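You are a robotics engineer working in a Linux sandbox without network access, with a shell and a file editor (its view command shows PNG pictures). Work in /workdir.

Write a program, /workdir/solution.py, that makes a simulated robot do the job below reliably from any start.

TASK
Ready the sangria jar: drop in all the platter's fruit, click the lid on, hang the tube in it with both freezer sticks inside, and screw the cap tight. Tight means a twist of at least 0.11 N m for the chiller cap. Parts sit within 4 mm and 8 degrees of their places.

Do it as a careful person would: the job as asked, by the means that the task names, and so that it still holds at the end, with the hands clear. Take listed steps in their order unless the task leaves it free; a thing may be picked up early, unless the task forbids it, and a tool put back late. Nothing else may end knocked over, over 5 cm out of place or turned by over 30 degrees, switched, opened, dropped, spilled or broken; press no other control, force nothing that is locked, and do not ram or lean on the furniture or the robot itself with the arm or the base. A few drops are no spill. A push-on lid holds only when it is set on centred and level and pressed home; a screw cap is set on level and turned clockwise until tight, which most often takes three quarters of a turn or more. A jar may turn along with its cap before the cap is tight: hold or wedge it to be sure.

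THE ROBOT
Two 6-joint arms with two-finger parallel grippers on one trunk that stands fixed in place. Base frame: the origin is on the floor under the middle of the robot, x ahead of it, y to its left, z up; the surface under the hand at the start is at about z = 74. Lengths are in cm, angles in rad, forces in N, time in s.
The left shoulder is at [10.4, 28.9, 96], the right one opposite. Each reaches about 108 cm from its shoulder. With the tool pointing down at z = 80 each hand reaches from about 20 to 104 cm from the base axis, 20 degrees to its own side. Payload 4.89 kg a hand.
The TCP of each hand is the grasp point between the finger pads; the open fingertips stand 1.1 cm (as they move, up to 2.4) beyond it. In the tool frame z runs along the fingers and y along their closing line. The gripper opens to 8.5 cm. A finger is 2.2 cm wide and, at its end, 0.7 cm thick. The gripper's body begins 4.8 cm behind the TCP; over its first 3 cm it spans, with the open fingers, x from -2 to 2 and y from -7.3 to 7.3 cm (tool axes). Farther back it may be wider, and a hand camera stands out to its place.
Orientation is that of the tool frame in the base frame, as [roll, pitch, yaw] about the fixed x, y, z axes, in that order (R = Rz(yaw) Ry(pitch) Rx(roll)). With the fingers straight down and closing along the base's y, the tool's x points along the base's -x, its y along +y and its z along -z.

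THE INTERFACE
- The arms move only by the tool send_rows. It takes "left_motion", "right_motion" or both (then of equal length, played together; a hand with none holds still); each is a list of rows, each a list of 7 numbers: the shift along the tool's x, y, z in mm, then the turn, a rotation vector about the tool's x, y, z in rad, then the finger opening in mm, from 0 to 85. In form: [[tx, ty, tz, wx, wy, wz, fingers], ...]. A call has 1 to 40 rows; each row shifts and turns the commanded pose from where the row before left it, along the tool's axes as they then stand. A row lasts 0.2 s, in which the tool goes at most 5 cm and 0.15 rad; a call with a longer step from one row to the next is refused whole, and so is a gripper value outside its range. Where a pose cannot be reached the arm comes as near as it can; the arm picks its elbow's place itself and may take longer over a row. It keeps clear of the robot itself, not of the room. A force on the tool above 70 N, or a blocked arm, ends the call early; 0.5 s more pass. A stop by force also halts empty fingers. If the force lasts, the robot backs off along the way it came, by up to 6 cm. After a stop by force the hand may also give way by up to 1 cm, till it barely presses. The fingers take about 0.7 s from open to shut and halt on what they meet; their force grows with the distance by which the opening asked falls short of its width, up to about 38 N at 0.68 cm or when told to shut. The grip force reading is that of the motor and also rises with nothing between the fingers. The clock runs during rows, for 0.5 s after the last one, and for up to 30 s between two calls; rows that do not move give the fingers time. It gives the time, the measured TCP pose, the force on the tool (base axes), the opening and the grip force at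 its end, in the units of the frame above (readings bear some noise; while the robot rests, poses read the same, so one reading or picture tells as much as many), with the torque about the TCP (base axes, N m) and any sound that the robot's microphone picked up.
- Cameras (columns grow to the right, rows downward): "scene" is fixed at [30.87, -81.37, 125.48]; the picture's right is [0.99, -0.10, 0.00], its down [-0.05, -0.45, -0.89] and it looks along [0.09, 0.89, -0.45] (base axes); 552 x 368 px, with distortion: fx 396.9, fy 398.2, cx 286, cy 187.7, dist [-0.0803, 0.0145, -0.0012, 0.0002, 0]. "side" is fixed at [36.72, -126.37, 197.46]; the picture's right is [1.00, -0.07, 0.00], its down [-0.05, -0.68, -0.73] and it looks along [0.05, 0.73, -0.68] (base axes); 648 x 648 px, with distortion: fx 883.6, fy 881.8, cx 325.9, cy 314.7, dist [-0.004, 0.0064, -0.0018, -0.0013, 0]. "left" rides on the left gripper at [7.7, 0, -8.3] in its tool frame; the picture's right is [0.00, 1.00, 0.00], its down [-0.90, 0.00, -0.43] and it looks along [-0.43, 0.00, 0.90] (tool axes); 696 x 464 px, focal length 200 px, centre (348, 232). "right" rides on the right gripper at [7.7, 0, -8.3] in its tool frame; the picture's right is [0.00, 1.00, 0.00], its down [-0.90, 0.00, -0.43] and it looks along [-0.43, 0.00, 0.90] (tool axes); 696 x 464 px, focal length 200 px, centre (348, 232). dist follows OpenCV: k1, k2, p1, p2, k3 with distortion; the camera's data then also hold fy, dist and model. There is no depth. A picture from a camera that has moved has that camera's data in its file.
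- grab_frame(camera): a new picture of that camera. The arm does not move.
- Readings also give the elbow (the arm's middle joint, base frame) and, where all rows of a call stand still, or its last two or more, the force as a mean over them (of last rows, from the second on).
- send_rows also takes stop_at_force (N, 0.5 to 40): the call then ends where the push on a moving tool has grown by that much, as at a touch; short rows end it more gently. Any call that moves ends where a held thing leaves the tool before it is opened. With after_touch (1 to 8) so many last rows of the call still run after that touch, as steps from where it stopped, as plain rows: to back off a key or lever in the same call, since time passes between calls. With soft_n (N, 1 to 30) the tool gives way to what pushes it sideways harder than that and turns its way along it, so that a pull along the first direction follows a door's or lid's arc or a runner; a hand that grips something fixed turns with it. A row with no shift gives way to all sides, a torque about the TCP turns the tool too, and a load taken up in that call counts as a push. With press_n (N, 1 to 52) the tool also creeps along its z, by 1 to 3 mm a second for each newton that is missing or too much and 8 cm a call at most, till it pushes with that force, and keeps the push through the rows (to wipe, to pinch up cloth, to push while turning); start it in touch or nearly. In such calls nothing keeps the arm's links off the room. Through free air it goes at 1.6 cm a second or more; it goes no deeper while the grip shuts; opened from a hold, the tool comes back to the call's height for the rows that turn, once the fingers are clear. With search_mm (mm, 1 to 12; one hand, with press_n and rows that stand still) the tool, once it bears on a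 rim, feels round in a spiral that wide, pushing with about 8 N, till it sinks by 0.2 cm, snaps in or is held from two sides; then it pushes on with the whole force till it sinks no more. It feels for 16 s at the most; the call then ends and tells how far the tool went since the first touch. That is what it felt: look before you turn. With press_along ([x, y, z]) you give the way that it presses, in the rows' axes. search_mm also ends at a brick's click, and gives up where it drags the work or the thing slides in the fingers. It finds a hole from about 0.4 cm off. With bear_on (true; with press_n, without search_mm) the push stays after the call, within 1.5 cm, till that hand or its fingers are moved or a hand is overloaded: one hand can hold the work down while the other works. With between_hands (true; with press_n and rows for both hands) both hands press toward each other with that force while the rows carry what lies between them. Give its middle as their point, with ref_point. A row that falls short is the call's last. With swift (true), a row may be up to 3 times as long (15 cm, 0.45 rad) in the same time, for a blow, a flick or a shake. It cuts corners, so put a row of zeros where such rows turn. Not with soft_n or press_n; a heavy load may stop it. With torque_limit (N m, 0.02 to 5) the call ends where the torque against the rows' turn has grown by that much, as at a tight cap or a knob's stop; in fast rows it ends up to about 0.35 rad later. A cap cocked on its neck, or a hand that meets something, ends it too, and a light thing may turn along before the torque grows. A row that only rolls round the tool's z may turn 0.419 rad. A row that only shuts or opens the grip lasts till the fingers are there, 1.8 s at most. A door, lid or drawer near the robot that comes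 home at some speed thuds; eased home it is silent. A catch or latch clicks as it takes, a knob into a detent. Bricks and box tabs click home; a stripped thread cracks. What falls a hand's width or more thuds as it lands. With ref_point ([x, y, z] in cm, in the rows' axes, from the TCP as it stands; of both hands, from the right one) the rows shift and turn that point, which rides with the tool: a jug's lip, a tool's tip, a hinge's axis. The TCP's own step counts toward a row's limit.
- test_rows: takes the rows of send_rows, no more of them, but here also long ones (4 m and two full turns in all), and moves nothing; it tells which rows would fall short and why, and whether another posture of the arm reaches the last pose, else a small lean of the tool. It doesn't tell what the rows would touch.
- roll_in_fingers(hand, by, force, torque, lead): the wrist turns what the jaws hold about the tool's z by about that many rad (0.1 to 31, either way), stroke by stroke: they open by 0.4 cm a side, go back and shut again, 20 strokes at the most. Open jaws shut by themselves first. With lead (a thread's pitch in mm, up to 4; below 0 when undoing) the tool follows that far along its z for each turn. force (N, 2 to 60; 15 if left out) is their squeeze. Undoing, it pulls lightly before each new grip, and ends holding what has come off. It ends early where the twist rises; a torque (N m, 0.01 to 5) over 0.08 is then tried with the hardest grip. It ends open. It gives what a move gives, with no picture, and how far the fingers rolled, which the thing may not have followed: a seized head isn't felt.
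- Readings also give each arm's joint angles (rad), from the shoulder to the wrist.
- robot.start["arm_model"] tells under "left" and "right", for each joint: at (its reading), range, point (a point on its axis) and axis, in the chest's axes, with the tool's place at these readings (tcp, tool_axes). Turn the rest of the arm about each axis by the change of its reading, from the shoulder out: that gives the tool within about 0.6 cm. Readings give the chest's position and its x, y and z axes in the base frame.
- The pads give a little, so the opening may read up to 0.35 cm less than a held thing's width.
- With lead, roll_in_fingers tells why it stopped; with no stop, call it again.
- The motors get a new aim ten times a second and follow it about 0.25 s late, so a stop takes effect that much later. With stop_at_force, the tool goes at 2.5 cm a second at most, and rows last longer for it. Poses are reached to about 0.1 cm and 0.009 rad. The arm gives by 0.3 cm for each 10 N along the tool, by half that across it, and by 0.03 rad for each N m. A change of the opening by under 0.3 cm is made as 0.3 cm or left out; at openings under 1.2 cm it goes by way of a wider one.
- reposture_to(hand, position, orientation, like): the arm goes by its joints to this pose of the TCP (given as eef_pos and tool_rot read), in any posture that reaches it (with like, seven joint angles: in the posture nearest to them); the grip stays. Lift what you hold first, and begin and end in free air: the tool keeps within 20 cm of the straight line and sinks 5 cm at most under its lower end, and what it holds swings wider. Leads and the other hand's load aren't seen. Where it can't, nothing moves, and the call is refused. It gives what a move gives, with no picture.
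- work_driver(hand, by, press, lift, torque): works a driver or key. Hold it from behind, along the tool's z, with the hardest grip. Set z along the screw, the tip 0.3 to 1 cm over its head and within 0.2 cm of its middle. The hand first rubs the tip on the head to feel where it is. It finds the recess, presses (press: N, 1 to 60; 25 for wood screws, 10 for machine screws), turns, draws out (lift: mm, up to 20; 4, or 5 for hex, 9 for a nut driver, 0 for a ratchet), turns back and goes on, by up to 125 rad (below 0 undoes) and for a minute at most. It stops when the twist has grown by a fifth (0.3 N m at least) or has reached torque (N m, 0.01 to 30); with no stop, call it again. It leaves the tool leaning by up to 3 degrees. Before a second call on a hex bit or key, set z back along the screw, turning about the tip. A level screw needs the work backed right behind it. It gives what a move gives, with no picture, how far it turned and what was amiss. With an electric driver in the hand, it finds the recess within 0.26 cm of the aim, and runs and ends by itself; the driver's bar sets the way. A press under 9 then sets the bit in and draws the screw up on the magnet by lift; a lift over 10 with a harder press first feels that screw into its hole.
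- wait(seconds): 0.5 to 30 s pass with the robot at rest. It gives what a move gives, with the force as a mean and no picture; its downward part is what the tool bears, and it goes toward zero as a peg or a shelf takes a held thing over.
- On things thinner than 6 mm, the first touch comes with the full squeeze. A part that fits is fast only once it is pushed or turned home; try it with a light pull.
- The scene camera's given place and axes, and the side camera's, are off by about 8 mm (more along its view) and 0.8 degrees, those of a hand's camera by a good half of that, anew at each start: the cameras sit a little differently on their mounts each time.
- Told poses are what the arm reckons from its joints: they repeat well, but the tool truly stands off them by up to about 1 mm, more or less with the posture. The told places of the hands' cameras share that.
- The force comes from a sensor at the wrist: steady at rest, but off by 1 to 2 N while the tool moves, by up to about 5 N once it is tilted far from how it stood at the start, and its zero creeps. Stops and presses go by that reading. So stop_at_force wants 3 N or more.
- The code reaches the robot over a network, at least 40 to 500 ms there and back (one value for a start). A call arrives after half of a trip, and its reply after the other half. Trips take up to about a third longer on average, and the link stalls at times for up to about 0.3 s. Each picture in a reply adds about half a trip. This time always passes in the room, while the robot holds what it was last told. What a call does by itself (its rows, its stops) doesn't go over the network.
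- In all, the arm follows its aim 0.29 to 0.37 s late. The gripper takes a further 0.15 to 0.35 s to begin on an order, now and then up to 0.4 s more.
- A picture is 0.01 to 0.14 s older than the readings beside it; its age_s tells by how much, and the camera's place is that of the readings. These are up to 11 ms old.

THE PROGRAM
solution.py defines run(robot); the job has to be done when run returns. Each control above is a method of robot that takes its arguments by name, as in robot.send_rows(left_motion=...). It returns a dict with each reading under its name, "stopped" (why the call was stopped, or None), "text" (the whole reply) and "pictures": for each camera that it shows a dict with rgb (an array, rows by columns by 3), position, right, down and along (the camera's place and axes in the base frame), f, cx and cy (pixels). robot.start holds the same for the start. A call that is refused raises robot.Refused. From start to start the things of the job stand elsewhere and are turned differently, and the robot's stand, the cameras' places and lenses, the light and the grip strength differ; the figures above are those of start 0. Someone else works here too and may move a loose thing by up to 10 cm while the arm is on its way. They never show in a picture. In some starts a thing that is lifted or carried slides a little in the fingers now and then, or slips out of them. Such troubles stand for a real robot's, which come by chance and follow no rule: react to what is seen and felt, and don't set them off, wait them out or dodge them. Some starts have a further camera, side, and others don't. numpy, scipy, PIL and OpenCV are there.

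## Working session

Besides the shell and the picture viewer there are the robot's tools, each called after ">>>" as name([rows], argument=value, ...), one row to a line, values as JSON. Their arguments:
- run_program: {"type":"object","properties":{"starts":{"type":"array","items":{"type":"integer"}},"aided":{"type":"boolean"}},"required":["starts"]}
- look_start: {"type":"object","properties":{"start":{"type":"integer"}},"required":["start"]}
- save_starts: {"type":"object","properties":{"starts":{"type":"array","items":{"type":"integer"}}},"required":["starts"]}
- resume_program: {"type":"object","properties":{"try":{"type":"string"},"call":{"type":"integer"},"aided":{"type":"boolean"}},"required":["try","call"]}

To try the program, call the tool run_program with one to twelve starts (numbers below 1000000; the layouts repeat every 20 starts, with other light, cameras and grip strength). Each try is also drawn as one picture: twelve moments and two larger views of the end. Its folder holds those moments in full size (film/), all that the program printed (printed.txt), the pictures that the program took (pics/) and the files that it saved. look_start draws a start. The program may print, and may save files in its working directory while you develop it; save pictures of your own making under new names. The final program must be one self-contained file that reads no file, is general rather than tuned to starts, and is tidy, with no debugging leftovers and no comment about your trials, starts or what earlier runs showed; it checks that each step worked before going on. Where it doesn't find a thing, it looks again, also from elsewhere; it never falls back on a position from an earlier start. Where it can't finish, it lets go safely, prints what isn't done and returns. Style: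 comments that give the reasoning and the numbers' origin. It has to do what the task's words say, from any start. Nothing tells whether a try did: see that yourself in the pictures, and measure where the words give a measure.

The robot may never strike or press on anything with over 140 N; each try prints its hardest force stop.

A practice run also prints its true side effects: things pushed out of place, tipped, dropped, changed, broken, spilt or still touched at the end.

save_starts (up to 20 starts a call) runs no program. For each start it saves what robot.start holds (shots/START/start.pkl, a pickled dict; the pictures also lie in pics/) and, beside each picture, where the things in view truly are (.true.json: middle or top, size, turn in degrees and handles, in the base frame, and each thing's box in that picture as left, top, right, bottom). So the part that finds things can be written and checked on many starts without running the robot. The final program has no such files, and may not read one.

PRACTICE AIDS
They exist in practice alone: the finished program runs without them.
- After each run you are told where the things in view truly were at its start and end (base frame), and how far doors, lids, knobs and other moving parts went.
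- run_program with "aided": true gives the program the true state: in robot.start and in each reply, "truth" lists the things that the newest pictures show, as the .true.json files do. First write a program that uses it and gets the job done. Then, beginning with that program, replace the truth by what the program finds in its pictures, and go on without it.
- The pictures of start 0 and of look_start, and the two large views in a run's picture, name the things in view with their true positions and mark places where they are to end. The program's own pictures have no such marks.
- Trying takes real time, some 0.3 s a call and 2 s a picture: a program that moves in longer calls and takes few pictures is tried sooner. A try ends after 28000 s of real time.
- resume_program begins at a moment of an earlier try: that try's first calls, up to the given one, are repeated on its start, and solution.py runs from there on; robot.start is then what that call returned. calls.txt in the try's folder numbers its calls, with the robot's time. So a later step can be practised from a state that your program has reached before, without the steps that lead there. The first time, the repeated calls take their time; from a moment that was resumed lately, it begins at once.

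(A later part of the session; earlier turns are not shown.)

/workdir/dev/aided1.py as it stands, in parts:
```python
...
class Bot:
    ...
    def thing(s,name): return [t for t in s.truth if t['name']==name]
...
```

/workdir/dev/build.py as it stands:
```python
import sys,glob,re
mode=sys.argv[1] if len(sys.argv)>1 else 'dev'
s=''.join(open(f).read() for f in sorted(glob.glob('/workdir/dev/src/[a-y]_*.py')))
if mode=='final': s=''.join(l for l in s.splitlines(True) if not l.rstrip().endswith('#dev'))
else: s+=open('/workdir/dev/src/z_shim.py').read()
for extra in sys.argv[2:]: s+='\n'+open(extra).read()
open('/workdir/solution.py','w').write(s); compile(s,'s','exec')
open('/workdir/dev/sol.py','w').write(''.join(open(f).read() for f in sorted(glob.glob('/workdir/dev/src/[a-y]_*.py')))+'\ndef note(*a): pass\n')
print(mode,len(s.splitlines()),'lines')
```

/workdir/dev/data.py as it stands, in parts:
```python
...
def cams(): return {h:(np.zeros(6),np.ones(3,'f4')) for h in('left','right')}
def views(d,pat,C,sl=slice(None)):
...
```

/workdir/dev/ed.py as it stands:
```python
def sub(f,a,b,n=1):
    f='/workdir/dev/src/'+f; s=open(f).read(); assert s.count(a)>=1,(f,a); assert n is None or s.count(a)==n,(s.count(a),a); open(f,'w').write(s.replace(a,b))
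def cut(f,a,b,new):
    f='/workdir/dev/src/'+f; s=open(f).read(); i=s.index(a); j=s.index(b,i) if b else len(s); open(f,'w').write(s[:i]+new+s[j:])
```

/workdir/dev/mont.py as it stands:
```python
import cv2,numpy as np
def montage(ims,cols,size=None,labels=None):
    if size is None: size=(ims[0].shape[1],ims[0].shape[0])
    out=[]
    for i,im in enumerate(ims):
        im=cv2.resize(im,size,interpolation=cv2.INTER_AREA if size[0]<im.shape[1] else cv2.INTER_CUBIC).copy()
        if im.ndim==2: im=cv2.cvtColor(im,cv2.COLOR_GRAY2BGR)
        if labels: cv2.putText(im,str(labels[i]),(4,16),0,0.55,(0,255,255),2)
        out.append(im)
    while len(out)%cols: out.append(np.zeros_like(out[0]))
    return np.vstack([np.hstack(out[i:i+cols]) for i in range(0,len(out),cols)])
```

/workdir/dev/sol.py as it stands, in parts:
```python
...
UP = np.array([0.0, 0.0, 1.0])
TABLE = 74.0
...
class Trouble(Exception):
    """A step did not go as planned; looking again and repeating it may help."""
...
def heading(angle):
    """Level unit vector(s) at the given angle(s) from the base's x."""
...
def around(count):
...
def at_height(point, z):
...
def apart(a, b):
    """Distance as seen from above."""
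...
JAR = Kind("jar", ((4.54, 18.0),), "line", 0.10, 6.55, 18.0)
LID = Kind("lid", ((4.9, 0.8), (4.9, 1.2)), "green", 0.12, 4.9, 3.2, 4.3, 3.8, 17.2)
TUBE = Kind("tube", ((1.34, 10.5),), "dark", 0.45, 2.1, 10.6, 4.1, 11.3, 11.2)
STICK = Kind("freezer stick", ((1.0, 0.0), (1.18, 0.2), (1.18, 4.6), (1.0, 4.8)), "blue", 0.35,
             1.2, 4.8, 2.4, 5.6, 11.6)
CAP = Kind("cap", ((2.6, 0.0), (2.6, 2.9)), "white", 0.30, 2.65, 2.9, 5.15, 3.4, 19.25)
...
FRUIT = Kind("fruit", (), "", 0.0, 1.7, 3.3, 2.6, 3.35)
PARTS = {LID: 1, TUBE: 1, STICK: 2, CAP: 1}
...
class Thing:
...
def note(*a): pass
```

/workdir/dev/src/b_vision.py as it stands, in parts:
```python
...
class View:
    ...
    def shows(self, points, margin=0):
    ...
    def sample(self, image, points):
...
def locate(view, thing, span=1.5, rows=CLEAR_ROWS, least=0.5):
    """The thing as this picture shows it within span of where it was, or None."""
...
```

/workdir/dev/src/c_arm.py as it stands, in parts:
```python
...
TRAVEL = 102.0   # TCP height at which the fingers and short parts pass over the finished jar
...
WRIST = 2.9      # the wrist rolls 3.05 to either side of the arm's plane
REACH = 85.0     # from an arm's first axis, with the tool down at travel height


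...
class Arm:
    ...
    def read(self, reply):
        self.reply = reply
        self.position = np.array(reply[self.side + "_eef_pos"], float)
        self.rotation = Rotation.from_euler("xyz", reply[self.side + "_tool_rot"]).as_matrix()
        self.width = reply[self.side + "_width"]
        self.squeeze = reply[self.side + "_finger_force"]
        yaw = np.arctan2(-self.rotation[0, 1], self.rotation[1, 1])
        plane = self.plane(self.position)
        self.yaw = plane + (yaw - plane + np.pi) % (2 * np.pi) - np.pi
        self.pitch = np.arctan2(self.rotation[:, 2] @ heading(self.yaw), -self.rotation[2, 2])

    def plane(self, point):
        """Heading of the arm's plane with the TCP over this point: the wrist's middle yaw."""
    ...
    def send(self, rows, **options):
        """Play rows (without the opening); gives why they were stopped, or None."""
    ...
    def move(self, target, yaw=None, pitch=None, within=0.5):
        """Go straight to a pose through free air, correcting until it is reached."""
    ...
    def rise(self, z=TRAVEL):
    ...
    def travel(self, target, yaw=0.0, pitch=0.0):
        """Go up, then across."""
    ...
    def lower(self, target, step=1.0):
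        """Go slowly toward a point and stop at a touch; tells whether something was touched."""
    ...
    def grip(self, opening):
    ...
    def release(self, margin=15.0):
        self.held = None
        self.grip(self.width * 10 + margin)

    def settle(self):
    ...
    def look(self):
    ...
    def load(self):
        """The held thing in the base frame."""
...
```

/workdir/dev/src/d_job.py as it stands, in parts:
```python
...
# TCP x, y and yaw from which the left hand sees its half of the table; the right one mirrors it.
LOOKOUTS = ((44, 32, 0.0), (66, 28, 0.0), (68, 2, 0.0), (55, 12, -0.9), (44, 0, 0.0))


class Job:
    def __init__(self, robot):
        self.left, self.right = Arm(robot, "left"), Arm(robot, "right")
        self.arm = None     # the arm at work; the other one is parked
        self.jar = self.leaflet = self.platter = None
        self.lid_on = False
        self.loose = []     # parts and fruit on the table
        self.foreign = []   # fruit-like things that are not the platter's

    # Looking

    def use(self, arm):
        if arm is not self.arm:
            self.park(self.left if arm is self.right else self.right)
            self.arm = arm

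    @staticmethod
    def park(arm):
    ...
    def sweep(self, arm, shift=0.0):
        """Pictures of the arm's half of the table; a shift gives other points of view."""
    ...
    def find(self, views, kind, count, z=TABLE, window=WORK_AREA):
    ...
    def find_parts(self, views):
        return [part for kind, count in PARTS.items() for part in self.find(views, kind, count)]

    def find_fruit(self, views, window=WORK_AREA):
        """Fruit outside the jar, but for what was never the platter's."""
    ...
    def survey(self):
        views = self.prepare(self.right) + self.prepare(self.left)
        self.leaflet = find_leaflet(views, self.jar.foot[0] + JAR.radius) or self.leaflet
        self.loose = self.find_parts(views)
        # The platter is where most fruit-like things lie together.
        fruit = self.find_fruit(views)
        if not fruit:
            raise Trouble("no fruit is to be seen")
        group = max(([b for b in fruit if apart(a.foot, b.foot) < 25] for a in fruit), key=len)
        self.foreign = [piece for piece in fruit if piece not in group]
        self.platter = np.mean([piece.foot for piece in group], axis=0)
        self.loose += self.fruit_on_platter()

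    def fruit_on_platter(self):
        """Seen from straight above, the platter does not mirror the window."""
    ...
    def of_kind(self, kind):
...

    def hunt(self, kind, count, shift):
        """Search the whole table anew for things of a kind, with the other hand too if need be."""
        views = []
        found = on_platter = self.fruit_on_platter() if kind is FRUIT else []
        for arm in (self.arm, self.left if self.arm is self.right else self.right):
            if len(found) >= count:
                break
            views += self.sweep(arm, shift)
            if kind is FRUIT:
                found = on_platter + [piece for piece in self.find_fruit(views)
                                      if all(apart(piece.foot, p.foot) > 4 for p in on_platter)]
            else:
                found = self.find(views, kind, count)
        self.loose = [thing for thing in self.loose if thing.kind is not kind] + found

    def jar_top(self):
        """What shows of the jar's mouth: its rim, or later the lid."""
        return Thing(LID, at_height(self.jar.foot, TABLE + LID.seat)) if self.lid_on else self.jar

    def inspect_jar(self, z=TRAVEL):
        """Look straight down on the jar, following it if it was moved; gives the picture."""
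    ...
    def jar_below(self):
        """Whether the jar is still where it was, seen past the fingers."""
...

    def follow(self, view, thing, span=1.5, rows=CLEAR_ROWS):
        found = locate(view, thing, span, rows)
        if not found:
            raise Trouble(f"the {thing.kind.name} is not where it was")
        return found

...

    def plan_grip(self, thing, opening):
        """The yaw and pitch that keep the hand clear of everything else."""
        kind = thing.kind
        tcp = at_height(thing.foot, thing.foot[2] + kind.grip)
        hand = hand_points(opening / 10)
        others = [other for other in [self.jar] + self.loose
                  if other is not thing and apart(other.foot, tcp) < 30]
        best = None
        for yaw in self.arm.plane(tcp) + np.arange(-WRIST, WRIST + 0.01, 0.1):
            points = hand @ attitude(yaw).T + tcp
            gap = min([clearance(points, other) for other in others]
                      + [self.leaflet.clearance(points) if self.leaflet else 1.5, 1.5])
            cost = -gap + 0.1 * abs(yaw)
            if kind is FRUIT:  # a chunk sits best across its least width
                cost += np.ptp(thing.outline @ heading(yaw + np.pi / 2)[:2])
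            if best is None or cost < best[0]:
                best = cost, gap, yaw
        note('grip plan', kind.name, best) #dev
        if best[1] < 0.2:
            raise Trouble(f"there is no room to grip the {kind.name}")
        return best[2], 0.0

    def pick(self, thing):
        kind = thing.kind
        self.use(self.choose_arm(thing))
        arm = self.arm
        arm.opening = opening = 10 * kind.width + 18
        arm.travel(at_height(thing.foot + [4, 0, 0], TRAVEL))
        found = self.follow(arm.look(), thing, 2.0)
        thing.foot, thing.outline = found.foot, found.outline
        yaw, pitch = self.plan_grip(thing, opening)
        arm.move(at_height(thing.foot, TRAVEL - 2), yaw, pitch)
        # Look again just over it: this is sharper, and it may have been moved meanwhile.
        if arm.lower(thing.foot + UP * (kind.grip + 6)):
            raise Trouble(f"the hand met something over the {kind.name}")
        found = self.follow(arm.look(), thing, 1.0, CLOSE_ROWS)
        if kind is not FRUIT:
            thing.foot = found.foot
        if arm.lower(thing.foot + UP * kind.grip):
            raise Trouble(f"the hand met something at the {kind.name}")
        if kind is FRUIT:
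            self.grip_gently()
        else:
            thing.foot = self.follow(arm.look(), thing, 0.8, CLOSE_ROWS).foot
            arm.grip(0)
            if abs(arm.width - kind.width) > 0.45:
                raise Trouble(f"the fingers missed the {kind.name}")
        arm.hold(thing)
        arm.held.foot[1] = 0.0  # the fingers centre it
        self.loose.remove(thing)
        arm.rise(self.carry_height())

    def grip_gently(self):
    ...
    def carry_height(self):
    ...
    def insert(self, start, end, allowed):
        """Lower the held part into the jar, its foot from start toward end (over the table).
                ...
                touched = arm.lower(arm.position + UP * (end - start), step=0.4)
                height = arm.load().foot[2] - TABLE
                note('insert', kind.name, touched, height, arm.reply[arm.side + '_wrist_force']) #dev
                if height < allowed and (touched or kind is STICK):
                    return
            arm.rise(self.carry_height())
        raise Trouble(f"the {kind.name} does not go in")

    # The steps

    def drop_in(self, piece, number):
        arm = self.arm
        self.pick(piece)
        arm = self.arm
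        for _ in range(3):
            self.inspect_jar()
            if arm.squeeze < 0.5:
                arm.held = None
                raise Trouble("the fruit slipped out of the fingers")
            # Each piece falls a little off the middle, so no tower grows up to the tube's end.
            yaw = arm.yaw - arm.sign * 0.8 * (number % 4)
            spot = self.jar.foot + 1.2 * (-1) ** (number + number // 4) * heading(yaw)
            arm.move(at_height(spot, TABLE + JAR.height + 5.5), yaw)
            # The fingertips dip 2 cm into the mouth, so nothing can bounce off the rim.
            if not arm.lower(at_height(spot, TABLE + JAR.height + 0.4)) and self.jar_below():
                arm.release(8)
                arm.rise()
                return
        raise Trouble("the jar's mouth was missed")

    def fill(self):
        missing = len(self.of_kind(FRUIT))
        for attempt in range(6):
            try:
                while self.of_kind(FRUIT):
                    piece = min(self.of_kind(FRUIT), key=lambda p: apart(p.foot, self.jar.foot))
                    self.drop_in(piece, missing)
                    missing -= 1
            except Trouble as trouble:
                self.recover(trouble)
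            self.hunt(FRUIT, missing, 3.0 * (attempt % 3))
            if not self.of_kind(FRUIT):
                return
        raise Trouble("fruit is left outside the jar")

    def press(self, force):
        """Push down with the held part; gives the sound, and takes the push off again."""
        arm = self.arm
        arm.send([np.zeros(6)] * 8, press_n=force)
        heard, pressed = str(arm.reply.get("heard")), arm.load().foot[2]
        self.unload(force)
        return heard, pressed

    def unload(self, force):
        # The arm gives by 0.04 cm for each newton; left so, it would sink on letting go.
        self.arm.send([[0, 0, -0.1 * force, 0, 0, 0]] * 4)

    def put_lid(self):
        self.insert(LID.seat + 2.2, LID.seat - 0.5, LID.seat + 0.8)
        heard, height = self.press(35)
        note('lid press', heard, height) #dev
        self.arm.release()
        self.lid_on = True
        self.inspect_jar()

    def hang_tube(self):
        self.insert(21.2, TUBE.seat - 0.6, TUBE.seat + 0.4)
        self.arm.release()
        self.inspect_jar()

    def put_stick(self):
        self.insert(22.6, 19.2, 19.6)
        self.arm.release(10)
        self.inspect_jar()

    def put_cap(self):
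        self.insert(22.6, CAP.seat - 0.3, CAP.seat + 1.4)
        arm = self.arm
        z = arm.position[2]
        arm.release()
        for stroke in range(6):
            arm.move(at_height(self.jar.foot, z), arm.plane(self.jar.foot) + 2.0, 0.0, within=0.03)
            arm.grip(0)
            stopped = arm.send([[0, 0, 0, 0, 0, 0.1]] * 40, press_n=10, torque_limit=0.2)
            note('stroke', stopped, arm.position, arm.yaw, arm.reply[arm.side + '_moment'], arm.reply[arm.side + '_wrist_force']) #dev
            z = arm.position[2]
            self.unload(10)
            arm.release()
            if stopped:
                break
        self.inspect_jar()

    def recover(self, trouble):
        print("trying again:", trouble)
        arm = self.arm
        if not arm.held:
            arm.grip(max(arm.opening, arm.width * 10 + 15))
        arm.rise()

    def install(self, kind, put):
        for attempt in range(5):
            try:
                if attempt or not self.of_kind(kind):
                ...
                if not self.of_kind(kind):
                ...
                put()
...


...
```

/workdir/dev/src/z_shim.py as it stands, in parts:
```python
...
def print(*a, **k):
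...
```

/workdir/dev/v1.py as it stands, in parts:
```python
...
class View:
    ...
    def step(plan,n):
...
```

View /workdir/dev/a.png

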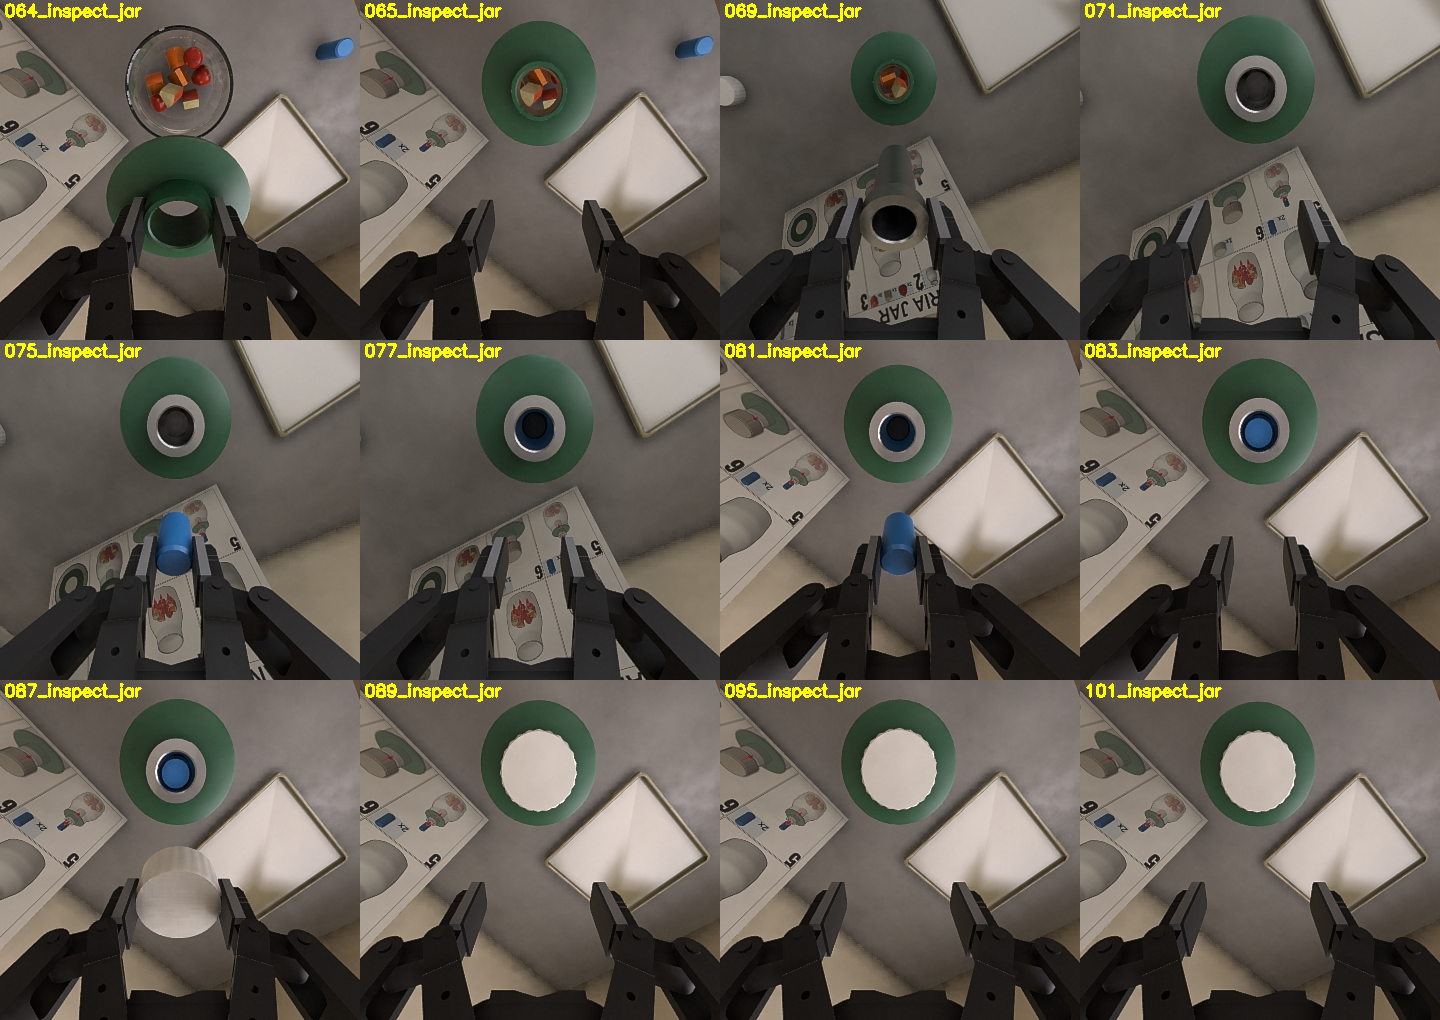

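```bash
cd /workdir/dev; cat > t8.py <<'E'
from data import *
C=cams()
ims=[];lab=[]
for s in (15,17,18):
    for pat,sl in (('*above',slice(1,2)),('*sweep',slice(-5,-4)),('*sweep',slice(-1,None))):
        for v in views(f'016_start{s}',pat,C,sl):
            ims.append(v.raw[:300,100:600,::-1]); lab.append(f'{s} {v.tag}')
cv2.imwrite('a.png',montage(ims,3,labels=lab))
for s in (15,16,17,18):
    T={}
    for v in views(f'016_start{s}','*sweep',C,slice(-10,None)):
        for t in v.truth: T[(t['name'],tuple(t['centre']))]=t
    print(s,[(t['name'],t['centre'],t['tilt'],t['yaw']) for t in T.values() if t['tilt']>20 and 'leaf' not in t['name'] and 'chunk' not in t['name']])
E
python t8.py
```

```text
15 [('chiller tube', [53.3, -24.5, 75.9], 87, -72.0)]
16 [('small strawberry', [46.5, 34.3, 76.0], 89, 8.0), ('freezer stick', [25.5, -52.5, 75.2], 90, 158.0), ('chiller cap', [36.1, -52.4, 76.6], 90, 65.0)]
17 [('chiller tube', [43.0, 0.8, 75.9], 87, 114.0), ('freezer stick', [57.4, -7.8, 75.2], 90, -97.0), ('freezer stick', [43.9, -20.0, 75.2], 90, -118.0)]
18 [('chiller tube', [38.5, 10.5, 75.9], 87, 90.0), ('freezer stick', [29.4, -13.9, 75.2], 90, 77.0)]
```

View /workdir/dev/a.png

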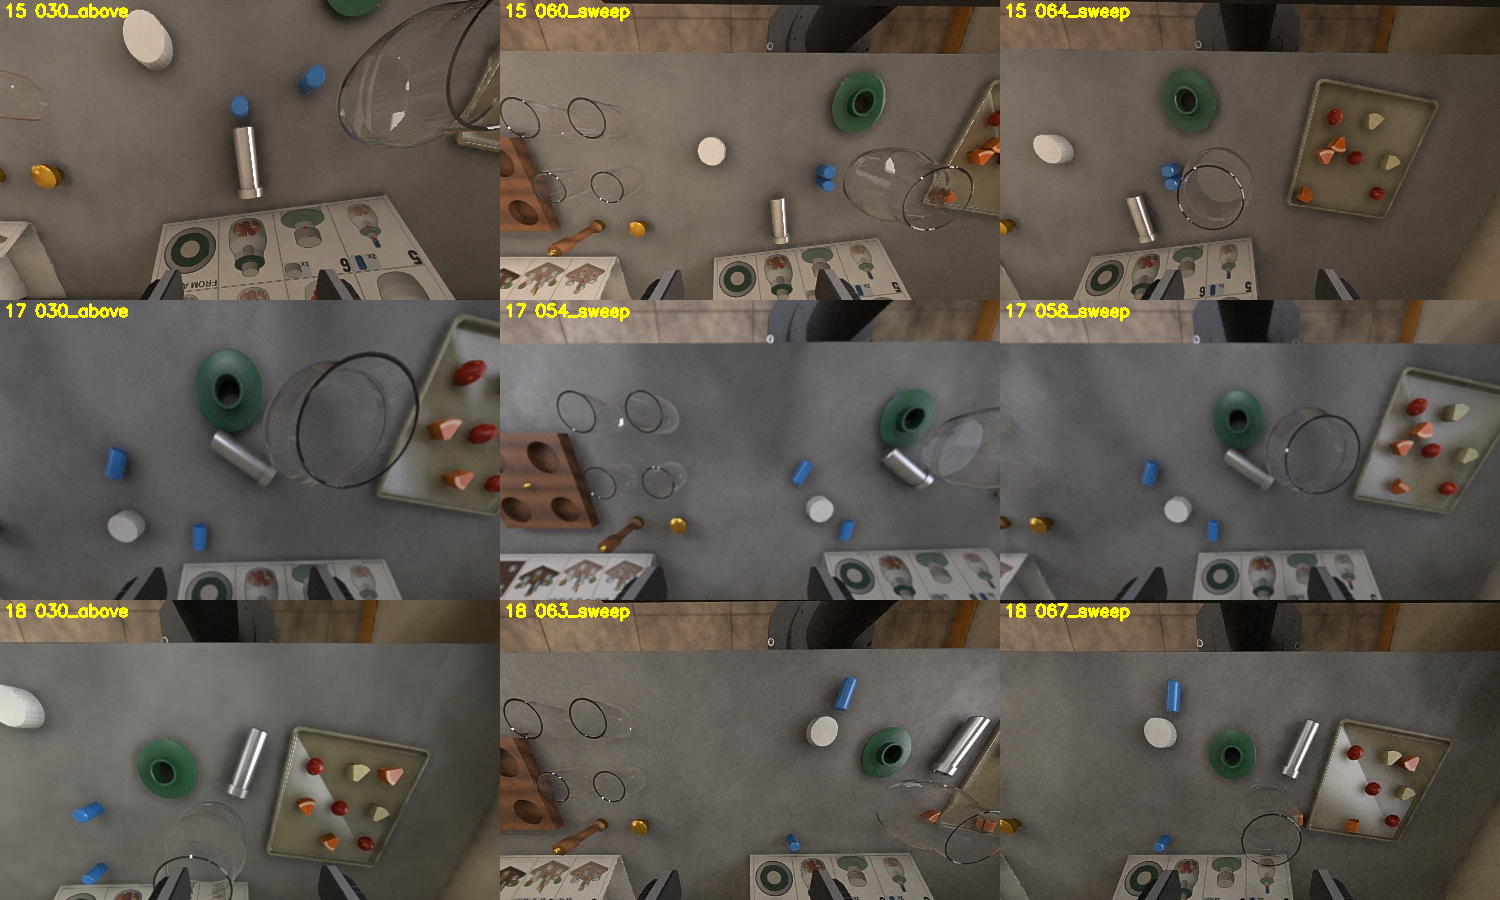

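```bash
cd /workdir/dev; cp -r src src_v1; cat > e1.py <<'E'
from ed import *
sub('c_arm.py','REACH = 85.0     # from an arm\'s first axis, with the tool down at travel height\n','')
sub('c_arm.py','''        self.squeeze = reply[self.side + "_finger_force"]
''','''        self.squeeze = reply[self.side + "_finger_force"]
        self.push = reply[self.side + "_wrist_force"][2]  # upward, on the tool
        self.twist = reply[self.side + "_moment"][2]      # on the tool, against a clockwise turn
''')
sub('d_job.py','''        self.lid_on = False
        self.loose = []     # parts and fruit on the table
''','''        self.wanted = {**PARTS, FRUIT: 0}  # how many of each kind are still to go in
        self.loose = []     # those of them that have been found
        self.source = None  # where the held thing stood
        self.searches = 0
        self.fresh = True   # nothing has been touched since the last search
''')
sub('d_job.py','''            self.park(self.left if arm is self.right else self.right)
            self.arm = arm
''','''            self.park(self.other(arm))
            self.arm = arm

    def other(self, arm):
        return self.left if arm is self.right else self.right
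''')
sub('d_job.py','for kind, count in PARTS.items() for part in self.find(views, kind, count)]','for kind in PARTS if self.wanted[kind]\n                for part in self.find(views, kind, self.wanted[kind])]')
sub('d_job.py','''        self.loose += self.fruit_on_platter()
''','''        self.loose += self.fruit_on_platter()
        self.wanted[FRUIT] = len(self.of_kind(FRUIT))
''')
cut('d_job.py','    def hunt(','    def jar_top','''    def take_stock(self):
        """Search the table anew, from other points of view, for all that is still to go in."""
        self.searches += 1
        self.inspect_jar()
        on_platter = self.fruit_on_platter() if self.wanted[FRUIT] else []
        views = []
        for arm in (self.arm, self.other(self.arm)):
            views += self.sweep(arm, (0.0, 3.0, -3.0)[self.searches % 3])
            self.loose = self.find_parts(views) + on_platter
            if len(on_platter) < self.wanted[FRUIT]:
                self.loose += [piece for piece in self.find_fruit(views)
                               if all(apart(piece.foot, p.foot) > 4 for p in on_platter)]
            if all(len(self.of_kind(kind)) >= count for kind, count in self.wanted.items()):
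                break
        self.fresh = True

''')
sub('d_job.py','''        return Thing(LID, at_height(self.jar.foot, TABLE + LID.seat)) if self.lid_on else self.jar
''','''        return self.jar if self.wanted[LID] else self.seat(LID)

    def seat(self, kind):
        return Thing(kind, at_height(self.jar.foot, TABLE + kind.seat))
''')
sub('d_job.py','''    def follow(self''','''    def on_jar(self, kind):
        """The next part of this kind, if it is seen in its place."""
        view, part = self.inspect_jar(), self.seat(kind)
        if kind is not STICK:
            return locate(view, part, 1.0)
        # The lower stick only shows as a blue sheen on the bore; the upper one fills it.
        mouth = self.seat(TUBE).foot + UP * TUBE.height
        spots = mouth + around(16) * (1.05 if self.wanted[STICK] == 2 else 0.3)
        red, _, blue = np.median(view.sample(view.rgb, spots), axis=0) / view.tint
        note('bore', self.wanted[STICK], red, blue) #dev
        return part if blue > 1.5 * red + (0.05 if self.wanted[STICK] == 2 else 0.4) else None

    def follow(self''')
sub('d_job.py','''        others = [other for other in [self.jar] + self.loose
                  if other is not thing and apart(other.foot, tcp) < 30]
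''','''        others = self.neighbours(thing, 30)
''')
sub('d_job.py','''    def plan_grip(''','''    def neighbours(self, thing, distance):
        on_table = thing.foot[2] == TABLE
        return [other for other in [self.jar] + self.loose
                if on_table and other is not thing and apart(other.foot, thing.foot) < distance]

    def plan_grip(''')
sub('d_job.py','''        found = self.follow(arm.look(), thing, 2.0)
        thing.foot, thing.outline = found.foot, found.outline
''','''        view = arm.look()
        found = self.follow(view, thing, 2.0)
        thing.foot, thing.outline = found.foot, found.outline
        if not self.fresh:  # whatever has left its place may now be in the way
            for other in self.neighbours(thing, 16):
                if view.shows(other.foot + UP * other.kind.height, margin=40):
                    self.follow(view, self.jar_top() if other is self.jar else other, 2.0)
        self.fresh = False
''')
sub('d_job.py','''        self.loose.remove(thing)
''','''        self.loose.remove(thing)
        self.source = arm.position, arm.yaw, arm.pitch
''')
cut('d_job.py','    # The steps',None,'''    # The steps

    def drop_in(self, piece):
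        self.pick(piece)
        arm, number = self.arm, self.wanted[FRUIT]
        for _ in range(3):
            self.inspect_jar()
            # Each piece falls a little off the middle, so no tower grows up to the tube's end.
            yaw = arm.yaw - arm.sign * 0.8 * (number % 4)
            spot = self.jar.foot + 1.2 * (-1) ** (number + number // 4) * heading(yaw)
            arm.move(at_height(spot, TABLE + JAR.height + 5.5), yaw)
            # The fingertips dip 2 cm into the mouth, so nothing can bounce off the rim.
            if not arm.lower(at_height(spot, TABLE + JAR.height + 0.4)) and self.jar_below():
                if arm.squeeze < 0.5:
                    arm.held = None
                    raise Trouble("the fruit slipped out of the fingers")
                arm.release(8)
                self.wanted[FRUIT] = max(number - 1, 0)
                return
        raise Trouble("the jar's mouth was missed")

    def fill(self):
        while self.of_kind(FRUIT):
            self.drop_in(min(self.of_kind(FRUIT), key=lambda p: apart(p.foot, self.jar.foot)))
        left = self.fruit_on_platter()
        if left:
            self.wanted[FRUIT] = max(self.wanted[FRUIT], len(left))
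            raise Trouble("fruit is left on the platter")
        if self.wanted[FRUIT]:
            # A lost piece that no search of the table turns up has likely fallen into the jar.
            if self.searches < 3:
                raise Trouble("a piece of fruit is unaccounted for")
            print("a piece of fruit that slipped is nowhere on the table; going on")
            self.wanted[FRUIT] = 0

    def put_lid(self):
        arm = self.arm
        self.insert(LID.seat + 2.2, LID.seat - 0.5, LID.seat + 0.8)
        arm.send([np.zeros(6)] * 8, press_n=35)
        note('lid press', arm.reply['heard'], arm.load().foot[2]) #dev
        # The arm gives by 0.4 mm for each newton: take that back, and 2 mm more as a light pull.
        arm.send([[0, 0, -0.1 * arm.push, 0, 0, 0]] * 4)
        slack = arm.push
        arm.send([[0, 0, -2 - 0.4 * slack, 0, 0, 0]])
        arm.settle()
        note('lid pull', slack, arm.push, arm.load().foot[2]) #dev
        if arm.push > -2.5 or arm.load().foot[2] > TABLE + LID.seat + 0.3:
            raise Trouble("the lid did not click home")
        arm.send([[0, 0, 2, 0, 0, 0]])

    def install(self, kind):
        """Fetch a part, put it in its place and see that it is there."""
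        if not self.of_kind(kind):
            # It may have slipped right into place. A lid or cap that did is set on anew.
            part = self.on_jar(kind)
            if not part:
                raise Trouble(f"the {kind.name} is not to be seen")
            if kind in (TUBE, STICK):
                self.wanted[kind] -= 1
                return
            self.loose.append(part)
        self.pick(min(self.of_kind(kind), key=lambda part: apart(part.foot, self.arm.base)))
        if kind is LID:
            self.put_lid()
        elif kind is TUBE:
            self.insert(21.2, TUBE.seat - 0.6, TUBE.seat + 0.4)
        elif kind is STICK:
            self.insert(22.6, 19.2, 19.6)
        else:
            self.insert(22.6, CAP.seat - 0.3, CAP.seat + 1.4)
        self.arm.release(12)
        self.wanted[kind] -= kind is LID  # from here on it is the lid that shows the jar's place
        if not self.on_jar(kind):
            raise Trouble(f"the {kind.name} is not in its place")
        self.wanted[kind] -= kind is not LID

    def screw_cap(self):
        """Turn the cap in strokes of 4 rad. Pressing on it keeps the jar from turning along."""
        arm = self.arm
        arm.opening = 10 * CAP.width + 15
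        self.inspect_jar()
        z, yaw = TABLE + CAP.seat + CAP.grip + 0.6, arm.plane(self.jar.foot) + 2.0
        arm.move(at_height(self.jar.foot, TRAVEL), yaw)
        if not self.jar_below() or arm.lower(at_height(self.jar.foot, z)):
            raise Trouble("the fingers missed the cap")
        for _ in range(6):
            arm.move(at_height(self.jar.foot, z), yaw, within=0.05)
            arm.grip(0)
            tight = arm.send([[0, 0, 0, 0, 0, 0.1]] * 40, press_n=10, torque_limit=0.2)
            z = arm.position[2]
            note('stroke', tight, arm.position, arm.yaw, arm.twist, arm.push) #dev
            if tight:
                break
            arm.release()
        # The stop springs back, so the twist is built up again in small steps and read at rest.
        for _ in range(12):
            arm.send([[0, 0, 0, 0, 0, 0.015]] + [np.zeros(6)] * 3, press_n=15)
            if arm.twist > TWIST:
                break
        twist = arm.twist
        note('twist', twist, arm.position, arm.push) #dev
        arm.release()
        view = self.inspect_jar()
        if twist <= TWIST or not locate(view, self.seat(CAP), 0.5):
            raise Trouble("the cap is not tight")

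    # When a step fails

    def let_go(self):
        """Put back what is held, open the fingers and lift the hand clear."""
        arm = self.arm
        if arm.held:
            place, yaw, pitch = self.source
            arm.travel(at_height(place, self.carry_height()), yaw, pitch)
            arm.lower(place - UP)
        arm.release()
        arm.rise()

    def persist(self, step, *arguments):
        """Try a step until it works, looking again after each failure; tells whether it did."""
        self.searches = 0
        for attempt in range(8):
            try:
                if attempt and self.arm:
                    self.let_go()
                    if self.platter is not None:
                        self.take_stock()
                step(*arguments)
                return True
            except (Trouble, self.left.robot.Refused) as trouble:
                print("trying again:", trouble)
        return False


def run(robot):
    job = Job(robot)
    steps = [("finding the things", job.survey), ("the fruit", job.fill),
             ("the lid", job.install, LID), ("the tube", job.install, TUBE),
             ("the first freezer stick", job.install, STICK),
             ("the second freezer stick", job.install, STICK),
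             ("setting the cap on", job.install, CAP), ("tightening the cap", job.screw_cap)]
    while steps and job.persist(*steps[0][1:]):
        steps.pop(0)
    try:
        job.let_go()
        job.park(job.arm)
    except (Trouble, robot.Refused) as trouble:
        print("the hand could not be parked:", trouble)
    print("not done: " + ", ".join(step[0] for step in steps) if steps else "the jar is ready")
''')
sub('d_job.py','LOOKOUTS = (','LOOKOUTS = (')
sub('d_job.py','''

class Job:''','''TWIST = 0.2  # N m for the cap: the task's 0.11 with a margin, yet too little to spin the pressed jar


class Job:''')
sub('c_arm.py','self.grip(self.width * 10 + margin)','self.grip(max(self.opening, self.width * 10 + margin))')
E
python e1.py && python build.py dev
```

```text
dev 1056 lines
```

>>> run_program(starts=[20,21,22,23])

```text
start 20: the program ran to its end; ended at 916 s after 587 calls; force stops 0; side effects: none; picture: runs/017_start20/film.png
truly, at the start (base frame, cm): sangria jar middle [31.9, 1.7, 83.0], turned 153.0 degrees; orange chunk middle [40.9, 32.4, 75.7], turned -129.0 degrees; orange chunk middle [49.5, 20.1, 75.7], turned 113.0 degrees; orange chunk middle [55.2, 27.2, 75.7], turned -118.0 degrees; apple chunk middle [41.9, 26.4, 75.7], turned 89.0 degrees; apple chunk middle [47.9, 33.4, 75.7], turned 72.0 degrees; small strawberry middle [42.6, 19.3, 75.9], turned -159.0 degrees; small strawberry middle [48.6, 26.5, 75.9], turned -89.0 degrees; small strawberry middle [54.4, 34.7, 75.9], turned 50.0 degrees; chiller tube middle [56.0, 6.3, 79.3], turned 94.0 degrees; freezer stick middle [54.2, -23.2, 76.4], turned 46.0 degrees; freezer stick middle [46.0, -35.7, 76.4], turned 155.0 degrees; jar lid middle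 [50.0, -6.4, 75.6], turned 155.0 degrees; chiller cap middle [36.9, -19.9, 75.4], turned 132.0 degrees; leaflet middle [73.9, -10.0, 87.3], turned -88.0 degrees; fruit platter middle [48.5, 26.8, 74.7], turned -86.0 degrees
truly, at the end (base frame, cm): sangria jar middle [31.9, 1.7, 83.0], turned 153.0 degrees; orange chunk middle [32.3, -2.1, 75.8], turned 123.0 degrees; orange chunk middle [28.0, 0.7, 75.8], turned -74.0 degrees; orange chunk middle [36.0, 2.8, 76.9], turned 169.0 degrees; apple chunk middle [31.2, 1.8, 76.0], turned 42.0 degrees; apple chunk middle [33.5, -0.1, 77.6], turned 22.0 degrees; small strawberry middle [35.7, -0.3, 76.2], turned -140.0 degrees; small strawberry middle [33.4, 3.7, 76.1], turned -169.0 degrees; small strawberry middle [29.7, 4.8, 76.1], turned 22.0 degrees; chiller tube middle [56.6, 0.5, 75.9], turned 172.0 degrees; freezer stick middle [54.2, -23.2, 76.4], turned 46.0 degrees; freezer stick middle [46.0, -35.7, 76.4], turned 155.0 degrees; jar lid middle [31.9, 1.7, 92.8], turned 132.0 degrees; chiller cap middle [36.9, -19.9, 75.4], turned 132.0 degrees; spritzer glass middle [33.5, -57.5, 78.2], turned -90.0 degrees; spritzer glass middle [44.5, -57.5, 78.2], turned -90.0 degrees
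trying again: it slipped out of the fingers
trying again: the tube is not to be seen
trying again: the tube is not to be seen
trying again: the tube is not to be seen
trying again: the tube is not to be seen
trying again: the tube is not to be seen
trying again: the tube is not to be seen
trying again: the tube is not to be seen
not done: the tube, the first freezer stick, the second freezer stick, setting the cap on, tightening the cap

start 21: the program ran to its end; ended at 897 s after 445 calls; force stops 0; side effects: none; picture: runs/017_start21/film.png
truly, at the start (base frame, cm): sangria jar middle [58.3, -6.3, 83.0], turned 7.0 degrees; orange chunk middle [44.1, 38.1, 75.7], turned -131.0 degrees; orange chunk middle [52.3, 25.5, 75.7], turned 111.0 degrees; orange chunk middle [58.3, 32.5, 75.7], turned -120.0 degrees; apple chunk middle [44.9, 32.0, 75.7], turned 87.0 degrees; apple chunk middle [51.1, 38.9, 75.7], turned 70.0 degrees; small strawberry middle [45.4, 25.0, 75.9], turned -161.0 degrees; small strawberry middle [51.6, 32.0, 75.9], turned -90.0 degrees; small strawberry middle [57.7, 40.0, 75.9], turned 48.0 degrees; chiller tube middle [43.5, 15.4, 79.3], turned -69.0 degrees; freezer stick middle [61.7, 9.7, 76.4], turned 13.0 degrees; freezer stick middle [47.3, -19.1, 76.4], turned 180.0 degrees; jar lid middle [41.4, 2.2, 75.6], turned 155.0 degrees; chiller cap middle [62.7, -27.7, 75.4], turned -42.0 degrees; fruit platter middle [51.6, 32.3, 74.7], turned -88.0 degrees; leaflet middle [83.5, 8.2, 87.3], turned -91.0 degrees
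truly, at the end (base frame, cm): sangria jar middle [58.4, -6.1, 83.0], turned 8.0 degrees; orange chunk middle [57.4, -4.7, 77.6], turned -37.0 degrees; orange chunk middle [58.7, -2.0, 75.8], turned 178.0 degrees; orange chunk middle [58.0, -9.5, 75.8], turned -50.0 degrees; apple chunk middle [55.4, -3.6, 76.1], turned 137.0 degrees; apple chunk middle [57.1, -7.0, 76.0], turned -71.0 degrees; small strawberry middle [62.5, -5.7, 76.1], turned 9.0 degrees; small strawberry middle [59.9, -6.5, 76.2], turned -60.0 degrees; small strawberry middle [54.4, -7.9, 76.2], turned -113.0 degrees; chiller tube middle [58.3, -6.2, 90.5], turned -32.0 degrees; freezer stick middle [58.3, -6.1, 88.0], turned 42.0 degrees; freezer stick middle [58.3, -6.1, 92.8], turned 135.0 degrees; jar lid middle [58.4, -6.1, 92.8], turned -166.0 degrees; chiller cap middle [58.4, -6.1, 94.7], turned -100.0 degrees; spritzer glass middle [43.5, -47.5, 78.2], turned -90.0 degrees; spritzer glass middle [54.5, -47.5, 78.2], turned -90.0 degrees
the jar is ready

start 22: the program ran to its end; ended at 990 s after 542 calls; force stops 0; side effects: sg berry broken; sg berry broken; picture: runs/017_start22/film.png
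truly, at the start (base frame, cm): sangria jar middle [38.0, 1.0, 83.0], turned 166.0 degrees; orange chunk middle [35.8, 31.0, 75.7], turned -140.0 degrees; orange chunk middle [42.0, 17.4, 75.7], turned 102.0 degrees; orange chunk middle [49.0, 23.3, 75.7], turned -129.0 degrees; apple chunk middle [35.7, 25.0, 75.7], turned 78.0 degrees; apple chunk middle [42.9, 30.7, 75.7], turned 61.0 degrees; small strawberry middle [35.1, 17.9, 75.9], turned -170.0 degrees; small strawberry middle [42.3, 23.8, 75.9], turned -99.0 degrees; small strawberry middle [49.6, 30.8, 75.9], turned 40.0 degrees; chiller tube middle [27.5, -28.0, 79.3], turned -45.0 degrees; freezer stick middle [57.4, -30.2, 76.4], turned -67.0 degrees; freezer stick middle [45.0, -28.3, 76.4], turned 112.0 degrees; jar lid middle [41.9, -16.6, 75.6], turned -94.0 degrees; chiller cap middle [56.5, -7.1, 75.4], turned -14.0 degrees; fruit platter middle [42.3, 24.1, 74.7], turned -97.0 degrees; leaflet middle [73.7, -3.7, 87.3], turned -93.0 degrees
truly, at the end (base frame, cm): sangria jar middle [29.6, -0.3, 83.0], turned 169.0 degrees; orange chunk middle [29.5, 0.1, 76.1], turned -112.0 degrees; orange chunk middle [30.5, 3.5, 76.1], turned -28.0 degrees; apple chunk middle [26.9, 2.1, 76.1], turned 18.0 degrees; apple chunk middle [33.5, -1.7, 78.1], turned 111.0 degrees; small strawberry middle [31.8, -3.7, 76.2], turned -5.0 degrees; small strawberry middle [25.2, -1.5, 76.2], turned -173.0 degrees; chiller tube middle [29.7, -0.3, 90.5], turned -69.0 degrees; freezer stick middle [29.7, -0.2, 92.8], turned -85.0 degrees; freezer stick middle [29.6, -0.2, 88.0], turned 76.0 degrees; jar lid middle [29.6, -0.2, 92.8], turned -118.0 degrees; chiller cap middle [29.6, -0.2, 94.7], turned -47.0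 degrees; spritzer glass middle [33.5, -57.5, 78.2], turned -90.0 degrees; fruit platter middle [42.3, 24.1, 74.7], turned -97.0 degrees; spritzer glass middle [44.5, -57.5, 78.2], turned -90.0 degrees
trying again: stopped in row 1 (left hand): the held thing left the tool; the commanded pose is now the measured one
the jar is ready

start 23: the program ran to its end; ended at 732 s after 452 calls; force stops 0; side effects: none; picture: runs/017_start23/film.png
truly, at the start (base frame, cm): sangria jar middle [49.8, -0.6, 83.0], turned -109.0 degrees; orange chunk middle [34.7, 33.5, 75.7], turned -147.0 degrees; orange chunk middle [39.1, 19.2, 75.7], turned 95.0 degrees; orange chunk middle [46.7, 24.1, 75.7], turned -136.0 degrees; apple chunk middle [33.8, 27.5, 75.7], turned 71.0 degrees; apple chunk middle [41.7, 32.3, 75.7], turned 54.0 degrees; small strawberry middle [32.3, 20.6, 75.9], turned -177.0 degrees; small strawberry middle [40.2, 25.5, 75.9], turned -107.0 degrees; small strawberry middle [48.3, 31.5, 75.9], turned 32.0 degrees; chiller tube middle [53.4, -20.0, 79.3], turned 143.0 degrees; freezer stick middle [33.4, 0.0, 76.4], turned 70.0 degrees; freezer stick middle [46.1, -27.4, 76.4], turned 126.0 degrees; jar lid middle [31.9, -10.5, 75.6], turned -20.0 degrees; chiller cap middle [38.1, -26.7, 75.4], turned 0.0 degrees; leaflet middle [73.1, 0.6, 87.3], turned -86.0 degrees; brass knob middle [55.5, -57.5, 75.6], turned -90.0 degrees
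truly, at the end (base frame, cm): sangria jar middle [49.9, -0.4, 83.0], turned -108.0 degrees; orange chunk middle [46.2, -2.7, 78.1], turned -70.0 degrees; orange chunk middle [50.3, -0.7, 76.0], turned 140.0 degrees; orange chunk middle [48.3, -4.2, 75.8], turned -112.0 degrees; apple chunk middle [51.5, 3.1, 75.8], turned -140.0 degrees; apple chunk middle [49.0, 2.2, 76.9], turned 30.0 degrees; small strawberry middle [46.1, 1.8, 76.1], turned -29.0 degrees; small strawberry middle [53.5, -0.4, 76.1], turned -108.0 degrees; small strawberry middle [46.1, -1.1, 76.1], turned 176.0 degrees; chiller tube middle [49.9, -0.5, 90.5], turned 105.0 degrees; freezer stick middle [49.8, -0.4, 92.8], turned 30.0 degrees; freezer stick middle [49.8, -0.5, 88.0], turned 84.0 degrees; jar lid middle [49.8, -0.4, 92.8], turned 17.0 degrees; chiller cap middle [49.8, -0.4, 94.7], turned -52.0 degrees; fruit platter middle [40.2, 25.8, 74.7], turned -104.0 degrees; spritzer glass middle [33.5, -57.5, 78.2], turned -90.0 degrees
the jar is ready
```

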